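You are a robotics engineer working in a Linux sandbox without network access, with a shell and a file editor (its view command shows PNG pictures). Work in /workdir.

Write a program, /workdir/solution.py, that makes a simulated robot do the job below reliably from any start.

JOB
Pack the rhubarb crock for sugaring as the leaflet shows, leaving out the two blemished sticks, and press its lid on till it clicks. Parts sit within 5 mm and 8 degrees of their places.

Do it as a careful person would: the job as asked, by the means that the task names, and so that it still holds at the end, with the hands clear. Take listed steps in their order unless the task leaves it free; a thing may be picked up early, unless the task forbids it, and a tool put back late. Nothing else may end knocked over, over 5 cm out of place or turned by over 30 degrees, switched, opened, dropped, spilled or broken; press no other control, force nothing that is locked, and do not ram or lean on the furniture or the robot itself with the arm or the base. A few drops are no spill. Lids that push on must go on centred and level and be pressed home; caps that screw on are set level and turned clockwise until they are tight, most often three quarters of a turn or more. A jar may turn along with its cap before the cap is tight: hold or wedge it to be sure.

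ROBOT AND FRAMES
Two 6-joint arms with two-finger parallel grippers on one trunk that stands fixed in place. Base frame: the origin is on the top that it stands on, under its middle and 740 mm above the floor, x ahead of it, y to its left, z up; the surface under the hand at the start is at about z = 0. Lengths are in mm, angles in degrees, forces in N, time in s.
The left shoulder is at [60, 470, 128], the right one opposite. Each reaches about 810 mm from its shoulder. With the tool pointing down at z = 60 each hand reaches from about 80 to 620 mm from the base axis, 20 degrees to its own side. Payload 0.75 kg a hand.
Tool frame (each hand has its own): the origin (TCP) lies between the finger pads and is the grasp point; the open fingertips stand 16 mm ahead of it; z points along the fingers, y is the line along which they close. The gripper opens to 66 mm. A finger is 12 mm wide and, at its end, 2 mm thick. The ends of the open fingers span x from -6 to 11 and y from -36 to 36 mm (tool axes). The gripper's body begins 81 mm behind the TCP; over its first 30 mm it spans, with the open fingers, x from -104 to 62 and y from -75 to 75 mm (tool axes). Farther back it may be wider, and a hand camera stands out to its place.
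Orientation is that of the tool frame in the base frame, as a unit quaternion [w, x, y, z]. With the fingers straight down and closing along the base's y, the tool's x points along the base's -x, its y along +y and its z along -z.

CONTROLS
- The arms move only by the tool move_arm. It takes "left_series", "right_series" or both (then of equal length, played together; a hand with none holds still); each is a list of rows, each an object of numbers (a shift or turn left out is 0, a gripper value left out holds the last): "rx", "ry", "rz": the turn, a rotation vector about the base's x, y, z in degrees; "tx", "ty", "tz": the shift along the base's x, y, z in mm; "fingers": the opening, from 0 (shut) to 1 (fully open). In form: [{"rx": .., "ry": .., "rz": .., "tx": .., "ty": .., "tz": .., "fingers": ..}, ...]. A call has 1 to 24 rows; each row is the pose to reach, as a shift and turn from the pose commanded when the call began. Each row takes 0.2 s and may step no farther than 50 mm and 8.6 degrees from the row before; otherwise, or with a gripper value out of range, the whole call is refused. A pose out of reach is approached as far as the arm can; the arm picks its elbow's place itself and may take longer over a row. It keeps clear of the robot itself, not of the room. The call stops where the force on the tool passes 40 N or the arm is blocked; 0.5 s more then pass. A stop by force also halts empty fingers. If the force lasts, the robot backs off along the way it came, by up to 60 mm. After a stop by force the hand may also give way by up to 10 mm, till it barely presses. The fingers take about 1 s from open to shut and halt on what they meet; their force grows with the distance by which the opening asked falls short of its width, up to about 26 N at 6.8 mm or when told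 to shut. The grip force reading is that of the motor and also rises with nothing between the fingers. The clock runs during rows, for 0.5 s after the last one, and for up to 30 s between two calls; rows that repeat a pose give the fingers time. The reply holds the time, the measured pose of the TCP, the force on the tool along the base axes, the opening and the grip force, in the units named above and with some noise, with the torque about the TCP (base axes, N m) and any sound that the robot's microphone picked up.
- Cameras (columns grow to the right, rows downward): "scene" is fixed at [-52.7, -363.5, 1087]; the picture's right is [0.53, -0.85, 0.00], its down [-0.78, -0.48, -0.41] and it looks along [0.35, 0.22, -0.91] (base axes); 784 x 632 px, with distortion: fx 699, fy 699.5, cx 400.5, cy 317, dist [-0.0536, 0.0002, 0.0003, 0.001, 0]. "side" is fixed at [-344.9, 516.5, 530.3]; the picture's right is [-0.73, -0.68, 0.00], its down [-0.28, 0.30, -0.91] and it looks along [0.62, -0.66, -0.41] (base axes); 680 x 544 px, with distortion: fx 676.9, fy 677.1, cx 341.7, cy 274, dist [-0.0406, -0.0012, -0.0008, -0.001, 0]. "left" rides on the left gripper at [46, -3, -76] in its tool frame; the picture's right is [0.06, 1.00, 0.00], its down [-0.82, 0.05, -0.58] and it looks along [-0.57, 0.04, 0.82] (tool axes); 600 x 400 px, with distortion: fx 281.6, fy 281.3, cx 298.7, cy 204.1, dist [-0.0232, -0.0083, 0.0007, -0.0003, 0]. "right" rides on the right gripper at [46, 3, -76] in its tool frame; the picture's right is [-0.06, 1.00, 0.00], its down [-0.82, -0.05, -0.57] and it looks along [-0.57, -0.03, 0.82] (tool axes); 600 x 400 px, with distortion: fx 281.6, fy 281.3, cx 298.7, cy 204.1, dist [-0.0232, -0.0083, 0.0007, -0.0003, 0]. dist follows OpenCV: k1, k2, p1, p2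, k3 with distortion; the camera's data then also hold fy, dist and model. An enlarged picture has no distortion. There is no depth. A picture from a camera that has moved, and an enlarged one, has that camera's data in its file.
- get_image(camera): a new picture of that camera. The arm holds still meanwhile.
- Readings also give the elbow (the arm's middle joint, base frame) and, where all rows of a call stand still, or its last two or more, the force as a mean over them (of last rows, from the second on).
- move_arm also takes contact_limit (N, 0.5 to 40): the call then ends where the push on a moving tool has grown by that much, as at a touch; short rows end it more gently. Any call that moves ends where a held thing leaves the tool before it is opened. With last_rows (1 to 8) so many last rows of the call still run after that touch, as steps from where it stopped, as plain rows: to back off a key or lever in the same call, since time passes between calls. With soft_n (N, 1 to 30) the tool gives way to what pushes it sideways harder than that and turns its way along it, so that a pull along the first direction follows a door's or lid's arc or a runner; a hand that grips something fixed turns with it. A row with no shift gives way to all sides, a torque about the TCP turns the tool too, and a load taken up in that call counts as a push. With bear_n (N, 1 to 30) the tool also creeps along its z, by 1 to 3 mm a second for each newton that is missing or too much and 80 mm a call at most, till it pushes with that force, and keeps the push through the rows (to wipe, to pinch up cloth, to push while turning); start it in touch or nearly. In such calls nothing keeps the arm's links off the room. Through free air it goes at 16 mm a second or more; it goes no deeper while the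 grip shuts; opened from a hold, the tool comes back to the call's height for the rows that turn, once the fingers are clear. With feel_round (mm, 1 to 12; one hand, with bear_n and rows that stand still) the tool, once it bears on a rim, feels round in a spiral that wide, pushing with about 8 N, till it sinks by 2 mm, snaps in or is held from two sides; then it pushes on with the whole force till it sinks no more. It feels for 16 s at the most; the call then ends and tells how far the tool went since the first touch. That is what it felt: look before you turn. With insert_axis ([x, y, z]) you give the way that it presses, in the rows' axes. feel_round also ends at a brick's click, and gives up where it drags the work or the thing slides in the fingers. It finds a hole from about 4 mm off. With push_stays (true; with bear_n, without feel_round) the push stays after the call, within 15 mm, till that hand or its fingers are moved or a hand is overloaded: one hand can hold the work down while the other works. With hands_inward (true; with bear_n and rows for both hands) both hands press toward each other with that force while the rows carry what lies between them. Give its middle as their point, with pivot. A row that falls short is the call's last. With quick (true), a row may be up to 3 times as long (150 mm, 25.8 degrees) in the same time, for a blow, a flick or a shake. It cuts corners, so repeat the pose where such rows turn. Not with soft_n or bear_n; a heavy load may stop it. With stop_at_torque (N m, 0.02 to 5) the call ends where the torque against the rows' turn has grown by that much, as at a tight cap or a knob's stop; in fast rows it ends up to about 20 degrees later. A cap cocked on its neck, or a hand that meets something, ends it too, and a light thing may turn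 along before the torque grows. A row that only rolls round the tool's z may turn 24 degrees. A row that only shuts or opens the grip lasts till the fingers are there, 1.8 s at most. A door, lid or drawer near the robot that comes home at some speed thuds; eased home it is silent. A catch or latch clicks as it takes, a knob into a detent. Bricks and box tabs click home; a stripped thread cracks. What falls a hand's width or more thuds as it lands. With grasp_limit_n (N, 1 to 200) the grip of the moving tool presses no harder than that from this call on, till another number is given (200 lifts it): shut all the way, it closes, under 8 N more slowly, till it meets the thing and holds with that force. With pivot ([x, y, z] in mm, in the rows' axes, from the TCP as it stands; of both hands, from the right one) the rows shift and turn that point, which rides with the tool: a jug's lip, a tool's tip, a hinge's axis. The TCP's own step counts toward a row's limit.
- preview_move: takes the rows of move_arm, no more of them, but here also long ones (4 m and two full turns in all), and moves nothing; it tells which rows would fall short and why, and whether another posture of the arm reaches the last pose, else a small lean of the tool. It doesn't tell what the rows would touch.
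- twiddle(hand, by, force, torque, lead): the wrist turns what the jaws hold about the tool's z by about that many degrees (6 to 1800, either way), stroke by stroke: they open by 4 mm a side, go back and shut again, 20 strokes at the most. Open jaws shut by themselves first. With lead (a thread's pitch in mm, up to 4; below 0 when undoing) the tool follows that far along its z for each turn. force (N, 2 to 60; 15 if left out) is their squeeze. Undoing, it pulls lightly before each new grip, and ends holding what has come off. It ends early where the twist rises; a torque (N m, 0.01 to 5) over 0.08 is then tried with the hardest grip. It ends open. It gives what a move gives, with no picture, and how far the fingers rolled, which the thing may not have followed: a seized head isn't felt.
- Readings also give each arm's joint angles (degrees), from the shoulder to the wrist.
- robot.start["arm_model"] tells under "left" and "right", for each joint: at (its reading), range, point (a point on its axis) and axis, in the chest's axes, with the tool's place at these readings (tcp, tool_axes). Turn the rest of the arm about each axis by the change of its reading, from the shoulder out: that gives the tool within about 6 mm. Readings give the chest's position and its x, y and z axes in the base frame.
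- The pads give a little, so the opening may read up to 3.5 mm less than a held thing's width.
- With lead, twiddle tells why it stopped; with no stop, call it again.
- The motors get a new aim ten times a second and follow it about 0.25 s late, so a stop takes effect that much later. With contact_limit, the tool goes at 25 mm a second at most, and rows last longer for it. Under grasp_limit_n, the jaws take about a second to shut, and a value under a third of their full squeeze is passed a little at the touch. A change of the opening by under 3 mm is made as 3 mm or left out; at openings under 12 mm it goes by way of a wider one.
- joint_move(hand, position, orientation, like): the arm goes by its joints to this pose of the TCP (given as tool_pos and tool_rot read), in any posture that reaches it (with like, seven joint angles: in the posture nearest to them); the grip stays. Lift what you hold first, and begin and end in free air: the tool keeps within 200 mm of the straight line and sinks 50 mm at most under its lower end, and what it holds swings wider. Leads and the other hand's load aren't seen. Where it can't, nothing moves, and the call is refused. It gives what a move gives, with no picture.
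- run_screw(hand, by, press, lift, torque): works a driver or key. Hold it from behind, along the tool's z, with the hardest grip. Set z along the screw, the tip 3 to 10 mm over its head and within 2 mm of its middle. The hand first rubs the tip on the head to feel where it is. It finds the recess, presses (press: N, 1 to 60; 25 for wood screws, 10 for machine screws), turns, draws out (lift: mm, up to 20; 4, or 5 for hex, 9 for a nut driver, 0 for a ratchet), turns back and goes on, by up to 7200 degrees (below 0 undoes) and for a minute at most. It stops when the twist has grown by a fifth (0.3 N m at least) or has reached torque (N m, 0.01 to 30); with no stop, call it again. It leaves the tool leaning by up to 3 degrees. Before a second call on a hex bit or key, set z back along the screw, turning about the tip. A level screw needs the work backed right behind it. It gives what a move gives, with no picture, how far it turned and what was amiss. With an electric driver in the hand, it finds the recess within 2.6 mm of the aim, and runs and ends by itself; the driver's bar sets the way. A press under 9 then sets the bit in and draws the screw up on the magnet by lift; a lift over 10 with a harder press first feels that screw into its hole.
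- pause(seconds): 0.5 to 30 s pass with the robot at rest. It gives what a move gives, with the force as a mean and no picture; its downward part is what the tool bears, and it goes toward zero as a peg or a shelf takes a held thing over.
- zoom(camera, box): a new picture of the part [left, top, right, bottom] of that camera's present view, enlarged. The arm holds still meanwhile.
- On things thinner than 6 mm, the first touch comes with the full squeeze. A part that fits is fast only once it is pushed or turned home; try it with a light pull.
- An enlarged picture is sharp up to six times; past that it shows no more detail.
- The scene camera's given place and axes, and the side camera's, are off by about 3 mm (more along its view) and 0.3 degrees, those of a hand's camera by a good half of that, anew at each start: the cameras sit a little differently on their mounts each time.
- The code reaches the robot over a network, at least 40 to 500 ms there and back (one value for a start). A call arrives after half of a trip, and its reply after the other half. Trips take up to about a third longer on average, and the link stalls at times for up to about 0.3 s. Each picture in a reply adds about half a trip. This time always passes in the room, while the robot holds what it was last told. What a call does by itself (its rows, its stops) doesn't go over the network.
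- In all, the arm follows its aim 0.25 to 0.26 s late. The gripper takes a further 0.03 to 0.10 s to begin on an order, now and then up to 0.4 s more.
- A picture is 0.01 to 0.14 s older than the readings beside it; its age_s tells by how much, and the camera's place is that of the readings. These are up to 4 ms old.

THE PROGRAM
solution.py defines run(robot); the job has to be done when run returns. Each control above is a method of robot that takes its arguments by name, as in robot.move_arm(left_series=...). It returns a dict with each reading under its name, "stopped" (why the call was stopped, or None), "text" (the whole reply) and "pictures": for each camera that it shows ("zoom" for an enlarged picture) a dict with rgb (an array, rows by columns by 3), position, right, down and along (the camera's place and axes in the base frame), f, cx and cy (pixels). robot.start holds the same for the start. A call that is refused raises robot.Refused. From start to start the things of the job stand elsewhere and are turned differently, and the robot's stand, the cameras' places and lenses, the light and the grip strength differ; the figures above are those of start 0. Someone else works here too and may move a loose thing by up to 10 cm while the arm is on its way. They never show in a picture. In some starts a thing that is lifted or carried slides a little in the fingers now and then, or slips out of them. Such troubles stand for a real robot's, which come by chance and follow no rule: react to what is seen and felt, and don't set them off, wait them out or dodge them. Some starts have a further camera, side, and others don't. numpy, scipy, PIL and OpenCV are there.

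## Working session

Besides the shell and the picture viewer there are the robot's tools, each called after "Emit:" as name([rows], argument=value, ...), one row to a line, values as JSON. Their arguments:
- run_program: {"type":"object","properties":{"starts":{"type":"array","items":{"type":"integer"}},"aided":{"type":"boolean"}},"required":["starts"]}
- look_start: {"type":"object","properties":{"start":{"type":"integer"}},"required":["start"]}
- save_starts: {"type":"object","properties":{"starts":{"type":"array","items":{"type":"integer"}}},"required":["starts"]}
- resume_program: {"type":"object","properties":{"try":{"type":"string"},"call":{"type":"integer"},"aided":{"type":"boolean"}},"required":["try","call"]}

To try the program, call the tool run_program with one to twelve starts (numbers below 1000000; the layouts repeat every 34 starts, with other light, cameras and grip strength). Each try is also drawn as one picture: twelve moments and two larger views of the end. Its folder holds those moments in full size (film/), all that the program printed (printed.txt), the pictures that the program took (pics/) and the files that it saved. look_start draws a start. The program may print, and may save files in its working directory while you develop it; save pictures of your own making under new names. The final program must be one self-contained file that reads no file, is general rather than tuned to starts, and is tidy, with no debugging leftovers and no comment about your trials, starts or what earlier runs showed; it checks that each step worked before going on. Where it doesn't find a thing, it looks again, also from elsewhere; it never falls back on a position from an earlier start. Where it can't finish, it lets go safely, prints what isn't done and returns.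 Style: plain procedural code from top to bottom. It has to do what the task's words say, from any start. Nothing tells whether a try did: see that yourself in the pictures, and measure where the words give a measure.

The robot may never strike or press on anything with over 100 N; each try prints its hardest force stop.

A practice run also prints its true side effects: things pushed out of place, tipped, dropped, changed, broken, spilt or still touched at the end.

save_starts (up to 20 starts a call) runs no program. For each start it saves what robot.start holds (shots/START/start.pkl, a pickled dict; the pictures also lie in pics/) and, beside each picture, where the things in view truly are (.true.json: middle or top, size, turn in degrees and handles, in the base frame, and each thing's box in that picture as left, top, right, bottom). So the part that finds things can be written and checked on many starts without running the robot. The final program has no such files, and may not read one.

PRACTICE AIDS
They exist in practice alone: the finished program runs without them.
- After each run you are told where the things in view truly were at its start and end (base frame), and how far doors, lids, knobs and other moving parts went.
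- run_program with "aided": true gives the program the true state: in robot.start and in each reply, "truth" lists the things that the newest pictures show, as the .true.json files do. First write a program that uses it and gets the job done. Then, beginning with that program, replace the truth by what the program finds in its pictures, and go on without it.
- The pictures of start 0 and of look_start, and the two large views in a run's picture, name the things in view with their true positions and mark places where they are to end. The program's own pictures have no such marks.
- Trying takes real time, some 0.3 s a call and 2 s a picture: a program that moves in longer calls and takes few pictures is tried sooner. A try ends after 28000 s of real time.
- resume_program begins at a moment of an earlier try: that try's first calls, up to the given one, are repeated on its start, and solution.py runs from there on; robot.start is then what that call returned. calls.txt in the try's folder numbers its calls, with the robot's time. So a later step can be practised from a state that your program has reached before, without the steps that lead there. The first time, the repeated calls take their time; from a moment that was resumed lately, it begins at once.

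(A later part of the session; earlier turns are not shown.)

Emit:
run_program(starts=[1039,2043,2045,2046,2047,2048,2049,2050,2052,2054,2055,2056], aided=true)

```text
start 1039: the program ran to its end; ended at 851 s after 574 calls; force stops 0; side effects: none; picture: runs/021_start1039/film.png
truly, at the start (base frame, mm): glass crock middle [351.0, -175.0, 28.0], turned -92.0 degrees; drain grid middle [278.0, -347.0, 35.0], turned -77.0 degrees; sound rhubarb stick middle [503.0, 72.0, 14.0], turned 176.0 degrees; sound rhubarb stick middle [397.0, 75.0, 17.0], turned -53.0 degrees; sound rhubarb stick middle [184.0, -152.0, 9.0], turned 91.0 degrees; sound rhubarb stick middle [73.0, -9.0, 9.0], turned -95.0 degrees; sound rhubarb stick middle [393.0, 228.0, 9.0], turned 171.0 degrees; sound rhubarb stick middle [461.0, -179.0, 9.0], turned 72.0 degrees; sound rhubarb stick middle [109.0, 178.0, 9.0], turned 161.0 degrees; sound rhubarb stick middle [413.0, -58.0, 17.0], turned -3.0 degrees; crock weight middle [452.0, -348.0, 11.0], turned 96.0 degrees; crock lid middle [352.0, -582.0, 29.0], turned 170.0 degrees; blemished rhubarb stick middle [287.0, 104.0, 17.0], turned -2.0 degrees; rhubarb board middle [350.0, 50.0, 4.0], turned -90.0 degrees; blemished rhubarb stick middle [413.0, -4.0, 17.0], turned -1.0 degrees; screw band middle [320.0, 300.0, 10.0], turned -90.0 degrees
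truly, at the end (base frame, mm): glass crock middle [352.0, -174.0, 28.0], turned -92.0 degrees; drain grid middle [353.0, -174.0, 40.0], turned -91.0 degrees; sound rhubarb stick middle [393.0, -176.0, 38.0], turned 88.0 degrees; sound rhubarb stick middle [351.0, -156.0, 20.0], turned 176.0 degrees; sound rhubarb stick middle [350.0, -191.0, 20.0], turned 0.0 degrees; sound rhubarb stick middle [310.0, -172.0, 38.0], turned -92.0 degrees; sound rhubarb stick middle [369.0, -177.0, 38.0], turned 92.0 degrees; sound rhubarb stick middle [350.0, -215.0, 20.0], turned 178.0 degrees; sound rhubarb stick middle [332.0, -173.0, 38.0], turned 90.0 degrees; sound rhubarb stick middle [354.0, -132.0, 20.0], turned -2.0 degrees; crock weight middle [352.0, -174.0, 58.0], turned 89.0 degrees; crock lid middle [352.0, -174.0, 77.0], turned -92.0 degrees; glass jar lid middle [311.0, 380.0, 8.0], turned -90.0 degrees; glass jar lid middle [387.0, 380.0, 8.0], turned -90.0 degrees; glass jar lid middle [235.0, 380.0, 8.0], turned -90.0 degrees; glass jar lid middle [463.0, 380.0, 8.0], turned -90.0 degrees
The crock is packed and its lid has clicked.

start 2043: the program ran to its end; ended at 937 s after 630 calls; force stops 0; side effects: none; picture: runs/021_start2043/film.png
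truly, at the start (base frame, mm): glass crock middle [289.0, -55.0, 28.0], turned -93.0 degrees; drain grid middle [143.0, -147.0, 35.0], turned -123.0 degrees; sound rhubarb stick middle [200.0, 335.0, 14.0], turned -169.0 degrees; sound rhubarb stick middle [422.0, -47.0, 9.0], turned 108.0 degrees; sound rhubarb stick middle [255.0, 94.0, 17.0], turned -97.0 degrees; sound rhubarb stick middle [146.0, 138.0, 9.0], turned 96.0 degrees; sound rhubarb stick middle [312.0, 120.0, 17.0], turned 94.0 degrees; sound rhubarb stick middle [412.0, 336.0, 17.0], turned 125.0 degrees; sound rhubarb stick middle [226.0, 395.0, 9.0], turned 4.0 degrees; sound rhubarb stick middle [413.0, 92.0, 17.0], turned -3.0 degrees; crock weight middle [406.0, -188.0, 11.0], turned -102.0 degrees; crock lid middle [571.0, -323.0, 29.0], turned 145.0 degrees; blemished rhubarb stick middle [413.0, 146.0, 17.0], turned -1.0 degrees; rhubarb board middle [350.0, 200.0, 4.0], turned -90.0 degrees; blemished rhubarb stick middle [287.0, 254.0, 17.0], turned -2.0 degrees; rhubarb crock leaflet middle [590.0, 61.0, 133.0], turned -89.0 degrees
truly, at the end (base frame, mm): glass crock middle [289.0, -54.0, 28.0], turned -94.0 degrees; drain grid middle [290.0, -53.0, 40.0], turned 176.0 degrees; sound rhubarb stick middle [248.0, -50.0, 38.0], turned 86.0 degrees; sound rhubarb stick middle [287.0, -96.0, 20.0], turned -4.0 degrees; sound rhubarb stick middle [293.0, -12.0, 20.0], turned 176.0 degrees; sound rhubarb stick middle [330.0, -53.0, 38.0], turned 86.0 degrees; sound rhubarb stick middle [286.0, -72.0, 20.0], turned -3.0 degrees; sound rhubarb stick middle [307.0, -55.0, 38.0], turned 86.0 degrees; sound rhubarb stick middle [271.0, -51.0, 38.0], turned -95.0 degrees; sound rhubarb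 stick middle [291.0, -35.0, 20.0], turned 174.0 degrees; crock weight middle [289.0, -53.0, 58.0], turned -93.0 degrees; crock lid middle [289.0, -54.0, 77.0], turned 176.0 degrees; glass jar lid middle [311.0, 530.0, 8.0], turned -90.0 degrees; glass jar lid middle [235.0, 530.0, 8.0], turned -90.0 degrees; glass jar lid middle [387.0, 530.0, 8.0], turned -90.0 degrees; screw band middle [320.0, 450.0, 10.0], turned -90.0 degrees
The crock is packed and its lid has clicked.

start 2045: the program ran to its end; ended at 828 s after 533 calls; force stops 0; side effects: none; picture: runs/021_start2045/film.png
truly, at the start (base frame, mm): glass crock middle [349.0, -148.0, 28.0], turned -90.0 degrees; drain grid middle [209.0, -242.0, 35.0], turned 63.0 degrees; sound rhubarb stick middle [165.0, 201.0, 9.0], turned 106.0 degrees; sound rhubarb stick middle [222.0, 40.0, 14.0], turned -164.0 degrees; sound rhubarb stick middle [473.0, 156.0, 17.0], turned -151.0 degrees; sound rhubarb stick middle [228.0, -85.0, 9.0], turned -95.0 degrees; sound rhubarb stick middle [242.0, 99.0, 15.0], turned -14.0 degrees; sound rhubarb stick middle [470.0, -153.0, 9.0], turned -62.0 degrees; sound rhubarb stick middle [335.0, 271.0, 15.0], turned -163.0 degrees; sound rhubarb stick middle [338.0, -11.0, 17.0], turned -81.0 degrees; crock weight middle [423.0, -292.0, 11.0], turned -111.0 degrees; crock lid middle [253.0, -534.0, 29.0], turned -96.0 degrees; blemished rhubarb stick middle [318.0, 169.0, 17.0], turned -2.0 degrees; rhubarb board middle [382.0, 115.0, 4.0], turned -90.0 degrees; blemished rhubarb stick middle [445.0, 61.0, 17.0], turned -1.0 degrees; rhubarb crock leaflet middle [634.0, -115.0, 133.0], turned -90.0 degrees
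truly, at the end (base frame, mm): glass crock middle [349.0, -148.0, 28.0], turned -90.0 degrees; drain grid middle [349.0, -148.0, 40.0], turned 90.0 degrees; sound rhubarb stick middle [365.0, -149.0, 38.0], turned 93.0 degrees; sound rhubarb stick middle [348.0, -131.0, 20.0], turned 178.0 degrees; sound rhubarb stick middle [307.0, -148.0, 38.0], turned -90.0 degrees; sound rhubarb stick middle [347.0, -106.0, 20.0], turned -180.0 degrees; sound rhubarb stick middle [391.0, -148.0, 38.0], turned -90.0 degrees; sound rhubarb stick middle [348.0, -188.0, 20.0], turned 180.0 degrees; sound rhubarb stick middle [330.0, -148.0, 38.0], turned 91.0 degrees; sound rhubarb stick middle [349.0, -165.0, 20.0], turned 179.0 degrees; crock weight middle [349.0, -148.0, 58.0], turned -90.0 degrees; crock lid middle [349.0, -148.0, 77.0], turned 0.0 degrees; glass jar lid middle [311.0, 430.0, 8.0], turned -90.0 degrees; glass jar lid middle [235.0, 430.0, 8.0], turned -90.0 degrees; glass jar lid middle [387.0, 430.0, 8.0], turned -90.0 degrees; filled jam jar middle [250.0, 760.0, 37.0], turned -82.0 degrees
The crock is packed and its lid has clicked.

start 2046: the program ran to its end; ended at 971 s after 586 calls; force stops 0; side effects: none; picture: runs/021_start2046/film.png
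truly, at the start (base frame, mm): glass crock middle [311.0, -116.0, 28.0], turned -92.0 degrees; drain grid middle [148.0, -138.0, 35.0], turned -105.0 degrees; sound rhubarb stick middle [258.0, 303.0, 15.0], turned -128.0 degrees; sound rhubarb stick middle [149.0, 136.0, 14.0], turned 7.0 degrees; sound rhubarb stick middle [115.0, -9.0, 9.0], turned 136.0 degrees; sound rhubarb stick middle [239.0, 118.0, 17.0], turned -72.0 degrees; sound rhubarb stick middle [397.0, 341.0, 9.0], turned 177.0 degrees; sound rhubarb stick middle [540.0, 212.0, 9.0], turned 3.0 degrees; sound rhubarb stick middle [375.0, 151.0, 17.0], turned 2.0 degrees; sound rhubarb stick middle [436.0, -25.0, 14.0], turned -80.0 degrees; crock weight middle [378.0, -275.0, 11.0], turned 107.0 degrees; crock lid middle [350.0, -446.0, 29.0], turned 147.0 degrees; blemished rhubarb stick middle [247.0, 199.0, 17.0], turned 0.0 degrees; rhubarb board middle [313.0, 148.0, 4.0], turned -88.0 degrees; screw band middle [353.0, 400.0, 10.0], turned -90.0 degrees; blemished rhubarb stick middle [378.0, 97.0, 17.0], turned 2.0 degrees
truly, at the end (base frame, mm): glass crock middle [311.0, -116.0, 28.0], turned -92.0 degrees; drain grid middle [313.0, -115.0, 40.0], turned 177.0 degrees; sound rhubarb stick middle [328.0, -117.0, 38.0], turned 88.0 degrees; sound rhubarb stick middle [353.0, -116.0, 38.0], turned 88.0 degrees; sound rhubarb stick middle [313.0, -74.0, 20.0], turned -3.0 degrees; sound rhubarb stick middle [309.0, -135.0, 20.0], turned -1.0 degrees; sound rhubarb stick middle [294.0, -113.0, 38.0], turned -92.0 degrees; sound rhubarb stick middle [269.0, -115.0, 38.0], turned 88.0 degrees; sound rhubarb stick middle [311.0, -98.0, 20.0], turned -1.0 degrees; sound rhubarb stick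 middle [310.0, -158.0, 20.0], turned 178.0 degrees; crock weight middle [312.0, -115.0, 58.0], turned 88.0 degrees; crock lid middle [311.0, -116.0, 77.0], turned 177.0 degrees; glass jar lid middle [337.0, 480.0, 8.0], turned -90.0 degrees; glass jar lid middle [261.0, 480.0, 8.0], turned -90.0 degrees; glass jar lid middle [413.0, 480.0, 8.0], turned -90.0 degrees; glass jar lid middle [185.0, 480.0, 8.0], turned -90.0 degrees
The crock is packed and its lid has clicked.

start 2047: the program ran to its end; ended at 895 s after 550 calls; force stops 0; side effects: none; picture: runs/021_start2047/film.png
truly, at the start (base frame, mm): glass crock middle [94.0, -112.0, 28.0], turned -83.0 degrees; drain grid middle [153.0, -275.0, 35.0], turned -163.0 degrees; sound rhubarb stick middle [135.0, 21.0, 9.0], turned -52.0 degrees; sound rhubarb stick middle [305.0, -192.0, 9.0], turned 167.0 degrees; sound rhubarb stick middle [366.0, 237.0, 17.0], turned -114.0 degrees; sound rhubarb stick middle [409.0, -135.0, 9.0], turned 177.0 degrees; sound rhubarb stick middle [422.0, 92.0, 17.0], turned 174.0 degrees; sound rhubarb stick middle [109.0, 201.0, 9.0], turned -137.0 degrees; sound rhubarb stick middle [449.0, 148.0, 16.0], turned -4.0 degrees; sound rhubarb stick middle [364.0, -34.0, 17.0], turned 62.0 degrees; crock weight middle [355.0, -342.0, 11.0], turned 175.0 degrees; crock lid middle [347.0, -537.0, 29.0], turned -60.0 degrees; blemished rhubarb stick middle [380.0, 54.0, 17.0], turned -1.0 degrees; rhubarb board middle [317.0, 108.0, 4.0], turned -90.0 degrees; blemished rhubarb stick middle [254.0, 163.0, 17.0], turned -3.0 degrees; rhubarb crock leaflet middle [584.0, -115.0, 133.0], turned -90.0 degrees
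truly, at the end (base frame, mm): glass crock middle [94.0, -112.0, 28.0], turned -83.0 degrees; drain grid middle [94.0, -112.0, 40.0], turned -173.0 degrees; sound rhubarb stick middle [101.0, -153.0, 20.0], turned -173.0 degrees; sound rhubarb stick middle [90.0, -70.0, 20.0], turned -173.0 degrees; sound rhubarb stick middle [77.0, -115.0, 38.0], turned 97.0 degrees; sound rhubarb stick middle [92.0, -94.0, 20.0], turned -174.0 degrees; sound rhubarb stick middle [53.0, -119.0, 38.0], turned -83.0 degrees; sound rhubarb stick middle [136.0, -106.0, 38.0], turned 97.0 degrees; sound rhubarb stick middle [112.0, -110.0, 38.0], turned 99.0 degrees; sound rhubarb stick middle [97.0, -131.0, 20.0], turned 9.0 degrees; crock weight middle [95.0, -112.0, 58.0], turned -173.0 degrees; crock lid middle [94.0, -112.0, 77.0], turned 7.0 degrees; glass jar lid middle [337.0, 430.0, 8.0], turned -90.0 degrees; glass jar lid middle [261.0, 430.0, 8.0], turned -90.0 degrees; filled jam jar middle [310.0, 760.0, 37.0], turned -69.0 degrees; glass jar lid middle [413.0, 430.0, 8.0], turned -90.0 degrees
The crock is packed and its lid has clicked.

start 2048: the program ran to its end; ended at 739 s after 551 calls; force stops 0; side effects: none; picture: runs/021_start2048/film.png
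truly, at the start (base frame, mm): glass crock middle [233.0, -123.0, 28.0], turned -14.0 degrees; drain grid middle [180.0, -301.0, 35.0], turned -148.0 degrees; sound rhubarb stick middle [228.0, 311.0, 9.0], turned -127.0 degrees; sound rhubarb stick middle [327.0, 64.0, 17.0], turned -82.0 degrees; sound rhubarb stick middle [117.0, 12.0, 9.0], turned -51.0 degrees; sound rhubarb stick middle [441.0, 144.0, 17.0], turned -173.0 degrees; sound rhubarb stick middle [413.0, 258.0, 17.0], turned 0.0 degrees; sound rhubarb stick middle [588.0, 299.0, 9.0], turned -28.0 degrees; sound rhubarb stick middle [398.0, -104.0, 9.0], turned -43.0 degrees; sound rhubarb stick middle [492.0, 13.0, 9.0], turned -96.0 degrees; crock weight middle [396.0, -222.0, 11.0], turned -99.0 degrees; crock lid middle [395.0, -402.0, 29.0], turned 110.0 degrees; rhubarb board middle [350.0, 150.0, 4.0], turned -90.0 degrees; blemished rhubarb stick middle [287.0, 204.0, 17.0], turned -2.0 degrees; blemished rhubarb stick middle [413.0, 96.0, 17.0], turned -1.0 degrees; screw band middle [320.0, 400.0, 10.0], turned -90.0 degrees
truly, at the end (base frame, mm): glass crock middle [233.0, -124.0, 28.0], turned -14.0 degrees; drain grid middle [233.0, -123.0, 40.0], turned 166.0 degrees; sound rhubarb stick middle [248.0, -127.0, 38.0], turned 77.0 degrees; sound rhubarb stick middle [230.0, -141.0, 20.0], turned 166.0 degrees; sound rhubarb stick middle [245.0, -86.0, 20.0], turned 166.0 degrees; sound rhubarb stick middle [270.0, -133.0, 38.0], turned -104.0 degrees; sound rhubarb stick middle [192.0, -114.0, 38.0], turned 76.0 degrees; sound rhubarb stick middle [216.0, -120.0, 38.0], turned 76.0 degrees; sound rhubarb stick middle [224.0, -165.0, 20.0], turned 166.0 degrees; sound rhubarb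 stick middle [236.0, -107.0, 20.0], turned 165.0 degrees; crock weight middle [234.0, -124.0, 58.0], turned -103.0 degrees; crock lid middle [233.0, -124.0, 77.0], turned 167.0 degrees; glass jar lid middle [311.0, 480.0, 8.0], turned -90.0 degrees; glass jar lid middle [235.0, 480.0, 8.0], turned -90.0 degrees; glass jar lid middle [387.0, 480.0, 8.0], turned -90.0 degrees; screw band middle [320.0, 400.0, 10.0], turned -90.0 degrees
The crock is packed and its lid has clicked.

start 2049: the program ran to its end; ended at 868 s after 543 calls; force stops 0; side effects: none; picture: runs/021_start2049/film.png
truly, at the start (base frame, mm): glass crock middle [368.0, -112.0, 28.0], turned 176.0 degrees; drain grid middle [89.0, -160.0, 35.0], turned -169.0 degrees; sound rhubarb stick middle [150.0, 256.0, 17.0], turned -49.0 degrees; sound rhubarb stick middle [495.0, 277.0, 9.0], turned 171.0 degrees; sound rhubarb stick middle [143.0, 49.0, 14.0], turned -105.0 degrees; sound rhubarb stick middle [241.0, -188.0, 9.0], turned 123.0 degrees; sound rhubarb stick middle [469.0, 147.0, 9.0], turned -94.0 degrees; sound rhubarb stick middle [340.0, 211.0, 17.0], turned 87.0 degrees; sound rhubarb stick middle [342.0, 120.0, 17.0], turned 3.0 degrees; sound rhubarb stick middle [370.0, -11.0, 17.0], turned 171.0 degrees; crock weight middle [365.0, -316.0, 11.0], turned -157.0 degrees; crock lid middle [417.0, -511.0, 29.0], turned 47.0 degrees; rhubarb board middle [279.0, 116.0, 4.0], turned -86.0 degrees; blemished rhubarb stick middle [346.0, 67.0, 17.0], turned 3.0 degrees; blemished rhubarb stick middle [213.0, 166.0, 17.0], turned 2.0 degrees; rhubarb crock leaflet middle [567.0, -164.0, 133.0], turned -92.0 degrees
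truly, at the end (base frame, mm): glass crock middle [368.0, -112.0, 28.0], turned 176.0 degrees; drain grid middle [369.0, -112.0, 40.0], turned 176.0 degrees; sound rhubarb stick middle [349.0, -112.0, 38.0], turned 89.0 degrees; sound rhubarb stick middle [386.0, -113.0, 38.0], turned -95.0 degrees; sound rhubarb stick middle [367.0, -132.0, 20.0], turned 177.0 degrees; sound rhubarb stick middle [372.0, -72.0, 20.0], turned -3.0 degrees; sound rhubarb stick middle [408.0, -117.0, 38.0], turned 86.0 degrees; sound rhubarb stick middle [326.0, -109.0, 38.0], turned -94.0 degrees; sound rhubarb stick middle [370.0, -95.0, 20.0], turned -1.0 degrees; sound rhubarb stick middle [366.0, -154.0, 20.0], turned 176.0 degrees; crock weight middle [370.0, -112.0, 58.0], turned 176.0 degrees; crock lid middle [368.0, -112.0, 77.0], turned 86.0 degrees; glass jar lid middle [337.0, 430.0, 8.0], turned -90.0 degrees; glass jar lid middle [261.0, 430.0, 8.0], turned -90.0 degrees; filled jam jar middle [310.0, 760.0, 37.0], turned -69.0 degrees; glass jar lid middle [413.0, 430.0, 8.0], turned -90.0 degrees
The crock is packed and its lid has clicked.

start 2050: the program ran to its end; ended at 618 s after 505 calls; force stops 0; side effects: none; picture: runs/021_start2050/film.png
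truly, at the start (base frame, mm): glass crock middle [267.0, -142.0, 28.0], turned -171.0 degrees; drain grid middle [187.0, -328.0, 35.0], turned -97.0 degrees; sound rhubarb stick middle [479.0, 237.0, 9.0], turned -165.0 degrees; sound rhubarb stick middle [393.0, -147.0, 9.0], turned -93.0 degrees; sound rhubarb stick middle [187.0, 53.0, 17.0], turned -166.0 degrees; sound rhubarb stick middle [167.0, -34.0, 17.0], turned -1.0 degrees; sound rhubarb stick middle [309.0, 121.0, 17.0], turned -124.0 degrees; sound rhubarb stick middle [395.0, -17.0, 17.0], turned -135.0 degrees; sound rhubarb stick middle [138.0, 246.0, 15.0], turned -53.0 degrees; sound rhubarb stick middle [106.0, -159.0, 9.0], turned 135.0 degrees; crock weight middle [340.0, -278.0, 11.0], turned -76.0 degrees; crock lid middle [374.0, -472.0, 29.0], turned 121.0 degrees; blemished rhubarb stick middle [341.0, 48.0, 17.0], turned 4.0 degrees; rhubarb board middle [275.0, 96.0, 4.0], turned -86.0 degrees; blemished rhubarb stick middle [207.0, 145.0, 17.0], turned 2.0 degrees; rhubarb crock leaflet middle [569.0, -88.0, 133.0], turned -91.0 degrees
truly, at the end (base frame, mm): glass crock middle [267.0, -142.0, 28.0], turned -171.0 degrees; drain grid middle [268.0, -140.0, 40.0], turned -81.0 degrees; sound rhubarb stick middle [251.0, -144.0, 38.0], turned -81.0 degrees; sound rhubarb stick middle [274.0, -183.0, 20.0], turned -171.0 degrees; sound rhubarb stick middle [307.0, -136.0, 38.0], turned -80.0 degrees; sound rhubarb stick middle [263.0, -101.0, 20.0], turned 9.0 degrees; sound rhubarb stick middle [226.0, -147.0, 38.0], turned 100.0 degrees; sound rhubarb stick middle [266.0, -122.0, 20.0], turned -172.0 degrees; sound rhubarb stick middle [285.0, -138.0, 38.0], turned 100.0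 degrees; sound rhubarb stick middle [269.0, -158.0, 20.0], turned 10.0 degrees; crock weight middle [267.0, -140.0, 58.0], turned -80.0 degrees; crock lid middle [267.0, -142.0, 77.0], turned -171.0 degrees; glass jar lid middle [337.0, 430.0, 8.0], turned -90.0 degrees; glass jar lid middle [261.0, 430.0, 8.0], turned -90.0 degrees; filled jam jar middle [310.0, 760.0, 37.0], turned -69.0 degrees; glass jar lid middle [413.0, 430.0, 8.0], turned -90.0 degrees
The crock is packed and its lid has clicked.

start 2052: the program ran to its end; ended at 752 s after 546 calls; force stops 0; side effects: none; picture: runs/021_start2052/film.png
truly, at the start (base frame, mm): glass crock middle [199.0, -310.0, 28.0], turned 52.0 degrees; drain grid middle [399.0, -529.0, 35.0], turned 97.0 degrees; sound rhubarb stick middle [268.0, 137.0, 17.0], turned 165.0 degrees; sound rhubarb stick middle [124.0, 197.0, 9.0], turned -140.0 degrees; sound rhubarb stick middle [191.0, -62.0, 15.0], turned -5.0 degrees; sound rhubarb stick middle [320.0, -269.0, 9.0], turned 104.0 degrees; sound rhubarb stick middle [392.0, 111.0, 17.0], turned 2.0 degrees; sound rhubarb stick middle [493.0, 23.0, 9.0], turned 81.0 degrees; sound rhubarb stick middle [415.0, 164.0, 12.0], turned 4.0 degrees; sound rhubarb stick middle [464.0, -169.0, 14.0], turned -36.0 degrees; crock weight middle [425.0, -389.0, 11.0], turned 29.0 degrees; crock lid middle [242.0, -555.0, 29.0], turned 95.0 degrees; jar closing leaflet middle [634.0, 515.0, 133.0], turned -90.0 degrees; glass jar lid middle [387.0, 330.0, 8.0], turned -90.0 degrees; glass jar lid middle [463.0, 330.0, 8.0], turned -90.0 degrees; filled jam jar middle [360.0, 660.0, 37.0], turned -69.0 degrees
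truly, at the end (base frame, mm): glass crock middle [197.0, -311.0, 28.0], turned 51.0 degrees; drain grid middle [197.0, -311.0, 40.0], turned 142.0 degrees; sound rhubarb stick middle [225.0, -335.0, 38.0], turned 51.0 degrees; sound rhubarb stick middle [209.0, -322.0, 38.0], turned -129.0 degrees; sound rhubarb stick middle [221.0, -281.0, 20.0], turned -39.0 degrees; sound rhubarb stick middle [171.0, -344.0, 20.0], turned -39.0 degrees; sound rhubarb stick middle [163.0, -287.0, 38.0], turned -129.0 degrees; sound rhubarb stick middle [206.0, -298.0, 20.0], turned -38.0 degrees; sound rhubarb stick middle [183.0, -301.0, 38.0], turned -130.0 degrees; sound rhubarb stick middle [186.0, -327.0, 20.0], turned 141.0 degrees; crock weight middle [197.0, -312.0, 58.0], turned 51.0 degrees; crock lid middle [197.0, -311.0, 77.0], turned 141.0 degrees; filled jam jar middle [250.0, 660.0, 37.0], turned -82.0 degrees; filled jam jar middle [360.0, 660.0, 37.0], turned -69.0 degrees; filled jam jar middle [265.0, 760.0, 37.0], turned -104.0 degrees; glass jar lid middle [311.0, 330.0, 8.0], turned -90.0 degrees
The crock is packed and its lid has clicked.

start 2054: the program ran to its end; ended at 1182 s after 661 calls; force stops 0; side effects: none; picture: runs/021_start2054/film.png
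truly, at the start (base frame, mm): glass crock middle [348.0, -32.0, 28.0], turned -90.0 degrees; drain grid middle [176.0, -97.0, 35.0], turned -126.0 degrees; sound rhubarb stick middle [327.0, 151.0, 17.0], turned -112.0 degrees; sound rhubarb stick middle [168.0, 13.0, 9.0], turned -170.0 degrees; sound rhubarb stick middle [231.0, 158.0, 14.0], turned -173.0 degrees; sound rhubarb stick middle [472.0, -51.0, 9.0], turned 1.0 degrees; sound rhubarb stick middle [488.0, 389.0, 9.0], turned 1.0 degrees; sound rhubarb stick middle [475.0, 303.0, 17.0], turned -99.0 degrees; sound rhubarb stick middle [321.0, 351.0, 17.0], turned 121.0 degrees; sound rhubarb stick middle [444.0, 73.0, 17.0], turned 166.0 degrees; crock weight middle [366.0, -217.0, 11.0], turned -81.0 degrees; crock lid middle [161.0, -308.0, 29.0], turned 179.0 degrees; blemished rhubarb stick middle [327.0, 264.0, 17.0], turned -5.0 degrees; blemished rhubarb stick middle [447.0, 150.0, 17.0], turned -4.0 degrees; rhubarb board middle [387.0, 207.0, 4.0], turned -93.0 degrees; rhubarb crock leaflet middle [634.0, -15.0, 133.0], turned -90.0 degrees
truly, at the end (base frame, mm): glass crock middle [348.0, -32.0, 28.0], turned -90.0 degrees; drain grid middle [350.0, -31.0, 40.0], turned -90.0 degrees; sound rhubarb stick middle [348.0, -50.0, 20.0], turned 1.0 degrees; sound rhubarb stick middle [348.0, -74.0, 20.0], turned -180.0 degrees; sound rhubarb stick middle [348.0, -15.0, 20.0], turned 179.0 degrees; sound rhubarb stick middle [330.0, -31.0, 38.0], turned 90.0 degrees; sound rhubarb stick middle [367.0, -34.0, 38.0], turned 91.0 degrees; sound rhubarb stick middle [389.0, -32.0, 38.0], turned 90.0 degrees; sound rhubarb stick middle [306.0, -33.0, 38.0], turned -90.0 degrees; sound rhubarb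 stick middle [351.0, 7.0, 20.0], turned 180.0 degrees; crock weight middle [350.0, -31.0, 58.0], turned -90.0 degrees; crock lid middle [348.0, -32.0, 77.0], turned -180.0 degrees; glass jar lid middle [311.0, 530.0, 8.0], turned -90.0 degrees; glass jar lid middle [235.0, 530.0, 8.0], turned -90.0 degrees; glass jar lid middle [387.0, 530.0, 8.0], turned -90.0 degrees; screw band middle [320.0, 450.0, 10.0], turned -90.0 degrees
Trouble: the grid slipped out of the fingers.
Trouble: the stick slipped out of the fingers.
Trouble: a stick slid in the fingers.
The crock is packed and its lid has clicked.

start 2055: the program ran to its end; ended at 780 s after 541 calls; force stops 0; side effects: none; picture: runs/021_start2055/film.png
truly, at the start (base frame, mm): glass crock middle [289.0, -142.0, 28.0], turned -89.0 degrees; drain grid middle [114.0, -157.0, 35.0], turned 151.0 degrees; sound rhubarb stick middle [81.0, 114.0, 9.0], turned -61.0 degrees; sound rhubarb stick middle [237.0, 150.0, 17.0], turned 3.0 degrees; sound rhubarb stick middle [145.0, 308.0, 14.0], turned -52.0 degrees; sound rhubarb stick middle [405.0, -66.0, 9.0], turned 114.0 degrees; sound rhubarb stick middle [396.0, 145.0, 17.0], turned -167.0 degrees; sound rhubarb stick middle [214.0, 1.0, 16.0], turned -25.0 degrees; sound rhubarb stick middle [282.0, 298.0, 17.0], turned 95.0 degrees; sound rhubarb stick middle [382.0, 258.0, 17.0], turned -174.0 degrees; crock weight middle [422.0, -187.0, 11.0], turned -6.0 degrees; crock lid middle [234.0, -378.0, 29.0], turned -91.0 degrees; blemished rhubarb stick middle [237.0, 204.0, 17.0], turned -2.0 degrees; rhubarb board middle [300.0, 150.0, 4.0], turned -90.0 degrees; blemished rhubarb stick middle [363.0, 96.0, 17.0], turned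 -1.0 degrees; screw band middle [353.0, 400.0, 10.0], turned -90.0 degrees
truly, at the end (base frame, mm): glass crock middle [289.0, -142.0, 28.0], turned -89.0 degrees; drain grid middle [290.0, -143.0, 40.0], turned 91.0 degrees; sound rhubarb stick middle [289.0, -161.0, 20.0], turned 179.0 degrees; sound rhubarb stick middle [287.0, -125.0, 20.0], turned 2.0 degrees; sound rhubarb stick middle [271.0, -143.0, 38.0], turned 94.0 degrees; sound rhubarb stick middle [287.0, -184.0, 20.0], turned 1.0 degrees; sound rhubarb stick middle [329.0, -141.0, 38.0], turned 93.0 degrees; sound rhubarb stick middle [288.0, -103.0, 20.0], turned 2.0 degrees; sound rhubarb stick middle [307.0, -140.0, 38.0], turned -87.0 degrees; sound rhubarb stick middle [247.0, -143.0, 38.0], turned 91.0 degrees; crock weight middle [290.0, -142.0, 58.0], turned 1.0 degrees; crock lid middle [289.0, -142.0, 77.0], turned -88.0 degrees; glass jar lid middle [337.0, 480.0, 8.0], turned -90.0 degrees; glass jar lid middle [261.0, 480.0, 8.0], turned -90.0 degrees; glass jar lid middle [413.0, 480.0, 8.0], turned -90.0 degrees; glass jar lid middle [185.0, 480.0, 8.0], turned -90.0 degrees
The crock is packed and its lid has clicked.

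start 2056: the program ran to its end; ended at 687 s after 553 calls; force stops 0; side effects: none; picture: runs/021_start2056/film.png
truly, at the start (base frame, mm): glass crock middle [381.0, -182.0, 28.0], turned 64.0 degrees; drain grid middle [149.0, -273.0, 35.0], turned 77.0 degrees; sound rhubarb stick middle [402.0, 123.0, 17.0], turned -107.0 degrees; sound rhubarb stick middle [289.0, 45.0, 17.0], turned -147.0 degrees; sound rhubarb stick middle [86.0, -127.0, 9.0], turned -38.0 degrees; sound rhubarb stick middle [246.0, -400.0, 9.0], turned 174.0 degrees; sound rhubarb stick middle [254.0, 222.0, 16.0], turned -151.0 degrees; sound rhubarb stick middle [324.0, -42.0, 17.0], turned -176.0 degrees; sound rhubarb stick middle [419.0, 229.0, 14.0], turned 164.0 degrees; sound rhubarb stick middle [228.0, -134.0, 9.0], turned -148.0 degrees; crock weight middle [385.0, -387.0, 11.0], turned 30.0 degrees; crock lid middle [225.0, -596.0, 29.0], turned -34.0 degrees; rhubarb board middle [339.0, 72.0, 4.0], turned -90.0 degrees; blemished rhubarb stick middle [276.0, 125.0, 17.0], turned -2.0 degrees; blemished rhubarb stick middle [402.0, 18.0, 17.0], turned -1.0 degrees; rhubarb crock leaflet middle [584.0, -165.0, 133.0], turned -90.0 degrees
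truly, at the end (base frame, mm): glass crock middle [381.0, -182.0, 28.0], turned 64.0 degrees; drain grid middle [382.0, -181.0, 40.0], turned 64.0 degrees; sound rhubarb stick middle [345.0, -163.0, 38.0], turned -116.0 degrees; sound rhubarb stick middle [374.0, -197.0, 20.0], turned 153.0 degrees; sound rhubarb stick middle [418.0, -199.0, 38.0], turned -116.0 degrees; sound rhubarb stick middle [390.0, -165.0, 20.0], turned 153.0 degrees; sound rhubarb stick middle [365.0, -175.0, 38.0], turned 66.0 degrees; sound rhubarb stick middle [362.0, -219.0, 20.0], turned 154.0 degrees; sound rhubarb stick middle [397.0, -191.0, 38.0], turned 65.0 degrees; sound rhubarb stick middle [400.0, -145.0, 20.0], turned 153.0 degrees; crock weight middle [382.0, -182.0, 58.0], turned 64.0 degrees; crock lid middle [381.0, -182.0, 77.0], turned 64.0 degrees; filled jam jar middle [200.0, 710.0, 37.0], turned -82.0 degrees; filled jam jar middle [310.0, 710.0, 37.0], turned -69.0 degrees; crank cap middle [195.0, -855.0, 9.0], turned -90.0 degrees; glass jar lid middle [185.0, 380.0, 8.0], turned -90.0 degrees
Trouble: a stick slid in the fingers.
The crock is packed and its lid has clicked.
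```

```bash
cd /workdir/tmp && python3 chk.py 021 | cut -c1-175; grep -B4 -A3 TROUBLE ../runs/021_start2054/dev.txt ../runs/021_start2056/dev.txt -h | grep -v TRUE | cut -c1-130
```

```text
tart1039 OK  gr1.0/1 1.5/0 1.8/2 1.4/2 2.4/0 2.4/4 1.5/0 2.8/2 2.4/0 we0.0/1 li0.0/0 drift 1 | troubles 0 push 0 stops 0 calls 574
tart2043 OK  gr1.4/0 1.9/0 2.5/0 2.7/0 4.0/0 2.0/1 0.9/0 2.0/1 2.0/2 we1.0/1 li0.0/0 drift 1 | troubles 0 push 0 stops 0 calls 630
tart2045 OK  gr0.0/0 1.6/3 1.0/2 2.3/0 3.0/0 2.3/0 1.0/0 1.8/1 0.2/1 we0.0/0 li0.0/0 drift 0 | troubles 0 push 0 stops 0 calls 533
tart2046 OK  gr2.2/1 0.4/0 2.7/0 2.4/1 2.3/1 2.4/0 2.4/0 1.0/1 2.4/0 we1.4/0 li0.0/1 drift 0 | troubles 0 push 0 stops 0 calls 586
tart2047 OK  gr0.0/0 2.7/0 2.7/0 0.9/0 0.9/1 2.7/0 2.8/0 0.9/2 2.1/2 we1.0/0 li0.0/0 drift 0 | troubles 0 push 0 stops 0 calls 550
tart2048 OK  gr1.0/0 2.0/1 1.2/0 2.5/0 1.6/0 2.5/0 0.4/0 2.6/0 1.2/1 we1.0/1 li0.0/1 drift 1 | troubles 0 push 0 stops 0 calls 551
tart2049 OK  gr1.0/0 2.2/3 0.9/1 2.8/1 1.3/1 2.3/0 2.4/0 0.8/3 2.5/0 we2.0/0 li0.0/0 drift 0 | troubles 0 push 0 stops 0 calls 543
tart2050 OK  gr2.2/0 1.2/0 2.0/0 0.8/1 2.8/0 2.2/1 3.5/1 1.7/1 1.2/1 we2.0/1 li0.0/0 drift 0 | troubles 0 push 0 stops 0 calls 505
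tart2052 OK  gr0.0/1 3.0/0 1.4/0 1.3/0 2.4/0 3.3/0 1.9/1 1.0/1 2.6/0 we1.0/0 li0.0/0 drift 2 | troubles 0 push 0 stops 0 calls 546
tart2054 OK  gr2.2/0 0.8/1 2.3/0 0.2/1 1.3/0 2.7/1 1.3/0 2.5/0 3.1/0 we2.2/0 li0.0/0 drift 0 | troubles 3 push 0 stops 2 calls 661
tart2055 OK  gr1.4/0 1.8/2 1.7/1 1.1/3 3.5/0 0.4/2 0.8/1 1.9/2 2.3/0 we1.0/0 li0.0/1 drift 0 | troubles 0 push 0 stops 0 calls 541
tart2056 OK  gr1.4/0 1.6/0 0.7/1 1.4/0 2.1/1 0.8/2 2.1/0 1.6/1 2.1/1 we1.0/0 li0.0/0 drift 0 | troubles 1 push 0 stops 0 calls 553
21 room 44.35 44.35
23 refit grid 0.92 [-0.3  0.1 -0.2  0.   0.   0. ] 
28 descend [ 0.   0.5  0.   0.1 -0.   0. ] [1.3, 1.0, 4.0] 30.0
28 grip [ 0.   0.5  0.   0.1 -0.   0. ] [1.3, 1.0, 4.0]
30 TROUBLE the grid slipped out of the fingers
33 survey []
36 crock 0.85 [ 0.4 -0.   0.1 -0. ]
36 top 0.0 [0. 0.]
--
84 room 6.5 6.5
87 refit stick 0.77 [-0.1  0.   0.   0.   1.3  0. ] 2.32
92 descend [ 1.7  0.1  2.8  0.5 -0.5 -0. ] [-11.8, -12.9, 0.4] 38.0
96 grip [-0.9 -1.  -3.   0.1 -0.3  0. ] [-10.7, -10.7, -1.7]
98 TROUBLE the stick slipped out of the fingers
103 survey []
103 stick right crock [177.2   9.6   9.    9.2   0. ] 0.35
106 crock 0.84 [11.5  0.5 -0.4 -0.4]
--
188 held [32.  -0.1  7.5  0.6  1. ] 0
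191 crock 0.85 [-2.  -0.3 -0.5  0. ]
192 hover 0.57 32.03 35.83
192 TROUBLE a stick slid in the fingers
203 survey []
203 stick right crock [245. -45.   9.  60.   0.] 0.03
206 crock 0.85 [ 0.2 -0.5 -0.3  0.1]
--
429 held [31.2 -2.   7.7  0.3  1.5] 0
432 crock 0.84 [-0.8 -1.2 -1.   0.3]
433 hover 0.26 31.23 34.7
433 TROUBLE a stick slid in the fingers
445 survey []
445 stick right crock [245.  15.  17.  90.   0.] 0.11
448 crock 0.98 [-0.2  0.1 -0.4 -0. ]
```

```bash
cd /workdir && python3 tmp/strip.py && python3 -m py_compile solution.py && md5sum solution.py && rm -rf src_021 && cp -r src src_021 && cp solution.py tmp/final_021.py; grep -n -i -E "truth|open\(|pickle|print\(|debug|trial|import " solution.py; sed -n '/^def adopt/,/^def look_at/p' solution.py; sed -n '/^def locate/,/^def sight/p' solution.py
```

```text
1722 lines
e5e1e92ceb37c00abd7cb3e4348aa219  solution.py
8:from functools import lru_cache
9:from itertools import product
10:from types import SimpleNamespace
12:import cv2
13:import numpy as np
14:from scipy.optimize import least_squares
15:from scipy.spatial.transform import Rotation
16:from scipy.stats import siegelslopes
1704:            print(f'Trouble: {trouble}.')
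1715:        print('The crock is packed and its lid has clicked.')
1717:        print(f'Stopped: {trouble}. Not done:', ', '.join(dict.fromkeys(step[0] for step in steps)))
1722:        print(f'The hands could not be parked: {trouble}')
def adopt(kind, places):
    """Makes the known parts of a kind agree with the places where such parts were seen."""
    known, period, shape = parts_of(kind), period_of(kind), shape_of(kind)
    for place in places:
        pose = resting(shape, place.pose)
        fit = fit_part([place.view], shape, pose, LEVEL, 8)
        pose = fit.pose if fit.share > 0.45 else pose
        same = [part for part in known
                if apart(part.pose, pose) < 9 and abs(wrap(yaw_of(part.pose) - yaw_of(pose), period)) < 8]
        if same:
            known = [part for part in known if part is not same[0]]
        else:
            new_part(kind, aligned(pose, known[0].pose) if kind == 'crock' and known else pose)
    for part in known:
        forget(part)


def sort_out(places):
    """Tells which of the places are the parts that lie on the bench. Returns the kinds that lack one."""
    def among(kind, *others):
        return [place for place in places if place.kind == kind
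                and all(distance_to(part, place.pose[None, :3, 3]) > 0 for other in others for part in parts_of(other))]

    for kind, others in (('board', ()), ('crock', ('board',)), ('weight', ('crock',)),
                         ('grid', ('crock', 'weight')), ('lid', ('crock', 'board'))):
        seen = among(kind, *others)
        if kind == 'crock':
            seen = [place for place in seen if all(apart(place.pose, known.pose) < 150 for known in parts_of(kind))]
        if W.wanted[kind] and (seen or kind != 'crock'):
            seen.sort(key=lambda place: place.red - place.blue if kind == 'weight' else place.match)
            adopt(kind, seen[-1:])
        if not parts_of('board'):
            return ['board']
    adopt('band', among('band', 'board', 'crock', 'weight', 'grid', 'lid'))
    for kind in ('stick', 'blemished'):
        adopt(kind, [place for place in among(kind, 'crock', 'weight')
                     if is_sound(place.red, place.blue) == (kind == 'stick')])
    return [kind for kind, count in W.wanted.items() if len(parts_of(kind)) < count]


def survey():
    """Finds the things on the bench, and looks on from elsewhere while any is missing. Sticks that
    stay hidden are sought again when the others have been packed."""
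    places = []
    for view in overviews():
        if not parts_of('leaflet') and not view.arm:
            for pose in find_leaflets(view):
                new_part('leaflet', pose)
        for leaflet in parts_of('leaflet'):
            hide(view, carry(leaflet.pose, part_points('leaflet')))
        places += [place for kind in SOUGHT for place in search(view, kind)
                   if not any(other.kind == kind and apart(other.pose, place.pose) < (60 if view.arm else 12)
                              for other in places)]
        missing = sort_out(places)
        if not missing:
            return
    if missing != ['stick'] or not parts_of('stick'):
        raise Trouble('not found on the bench: ' + ', '.join(missing))


def look_at(arm, part, margin=14):
def locate(view, kind, pose, freedom):
    """Fits a part that may lie some way from where it is thought to be."""
    fit = fit_part([view], kind, pose, freedom, 10)
    if fit.share > 0.8:
        return fit
    near = [place for place in search(view, kind) if apart(place.pose, pose) < 130]
    guesses = [(shift(z=pose[2, 3]) @ aligned(place.pose, pose, period_of(kind)), 14) for place in near[:1]]
    if kind != 'crock':
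        guesses += [(shift(x, y) @ pose, 25) for x, y in product((0, -35, 35), repeat=2)]
    return best_of([fit] + [fit_part([view], kind, guess, freedom, reach) for guess, reach in guesses])


def sight(arm, part, stands, slack):
```

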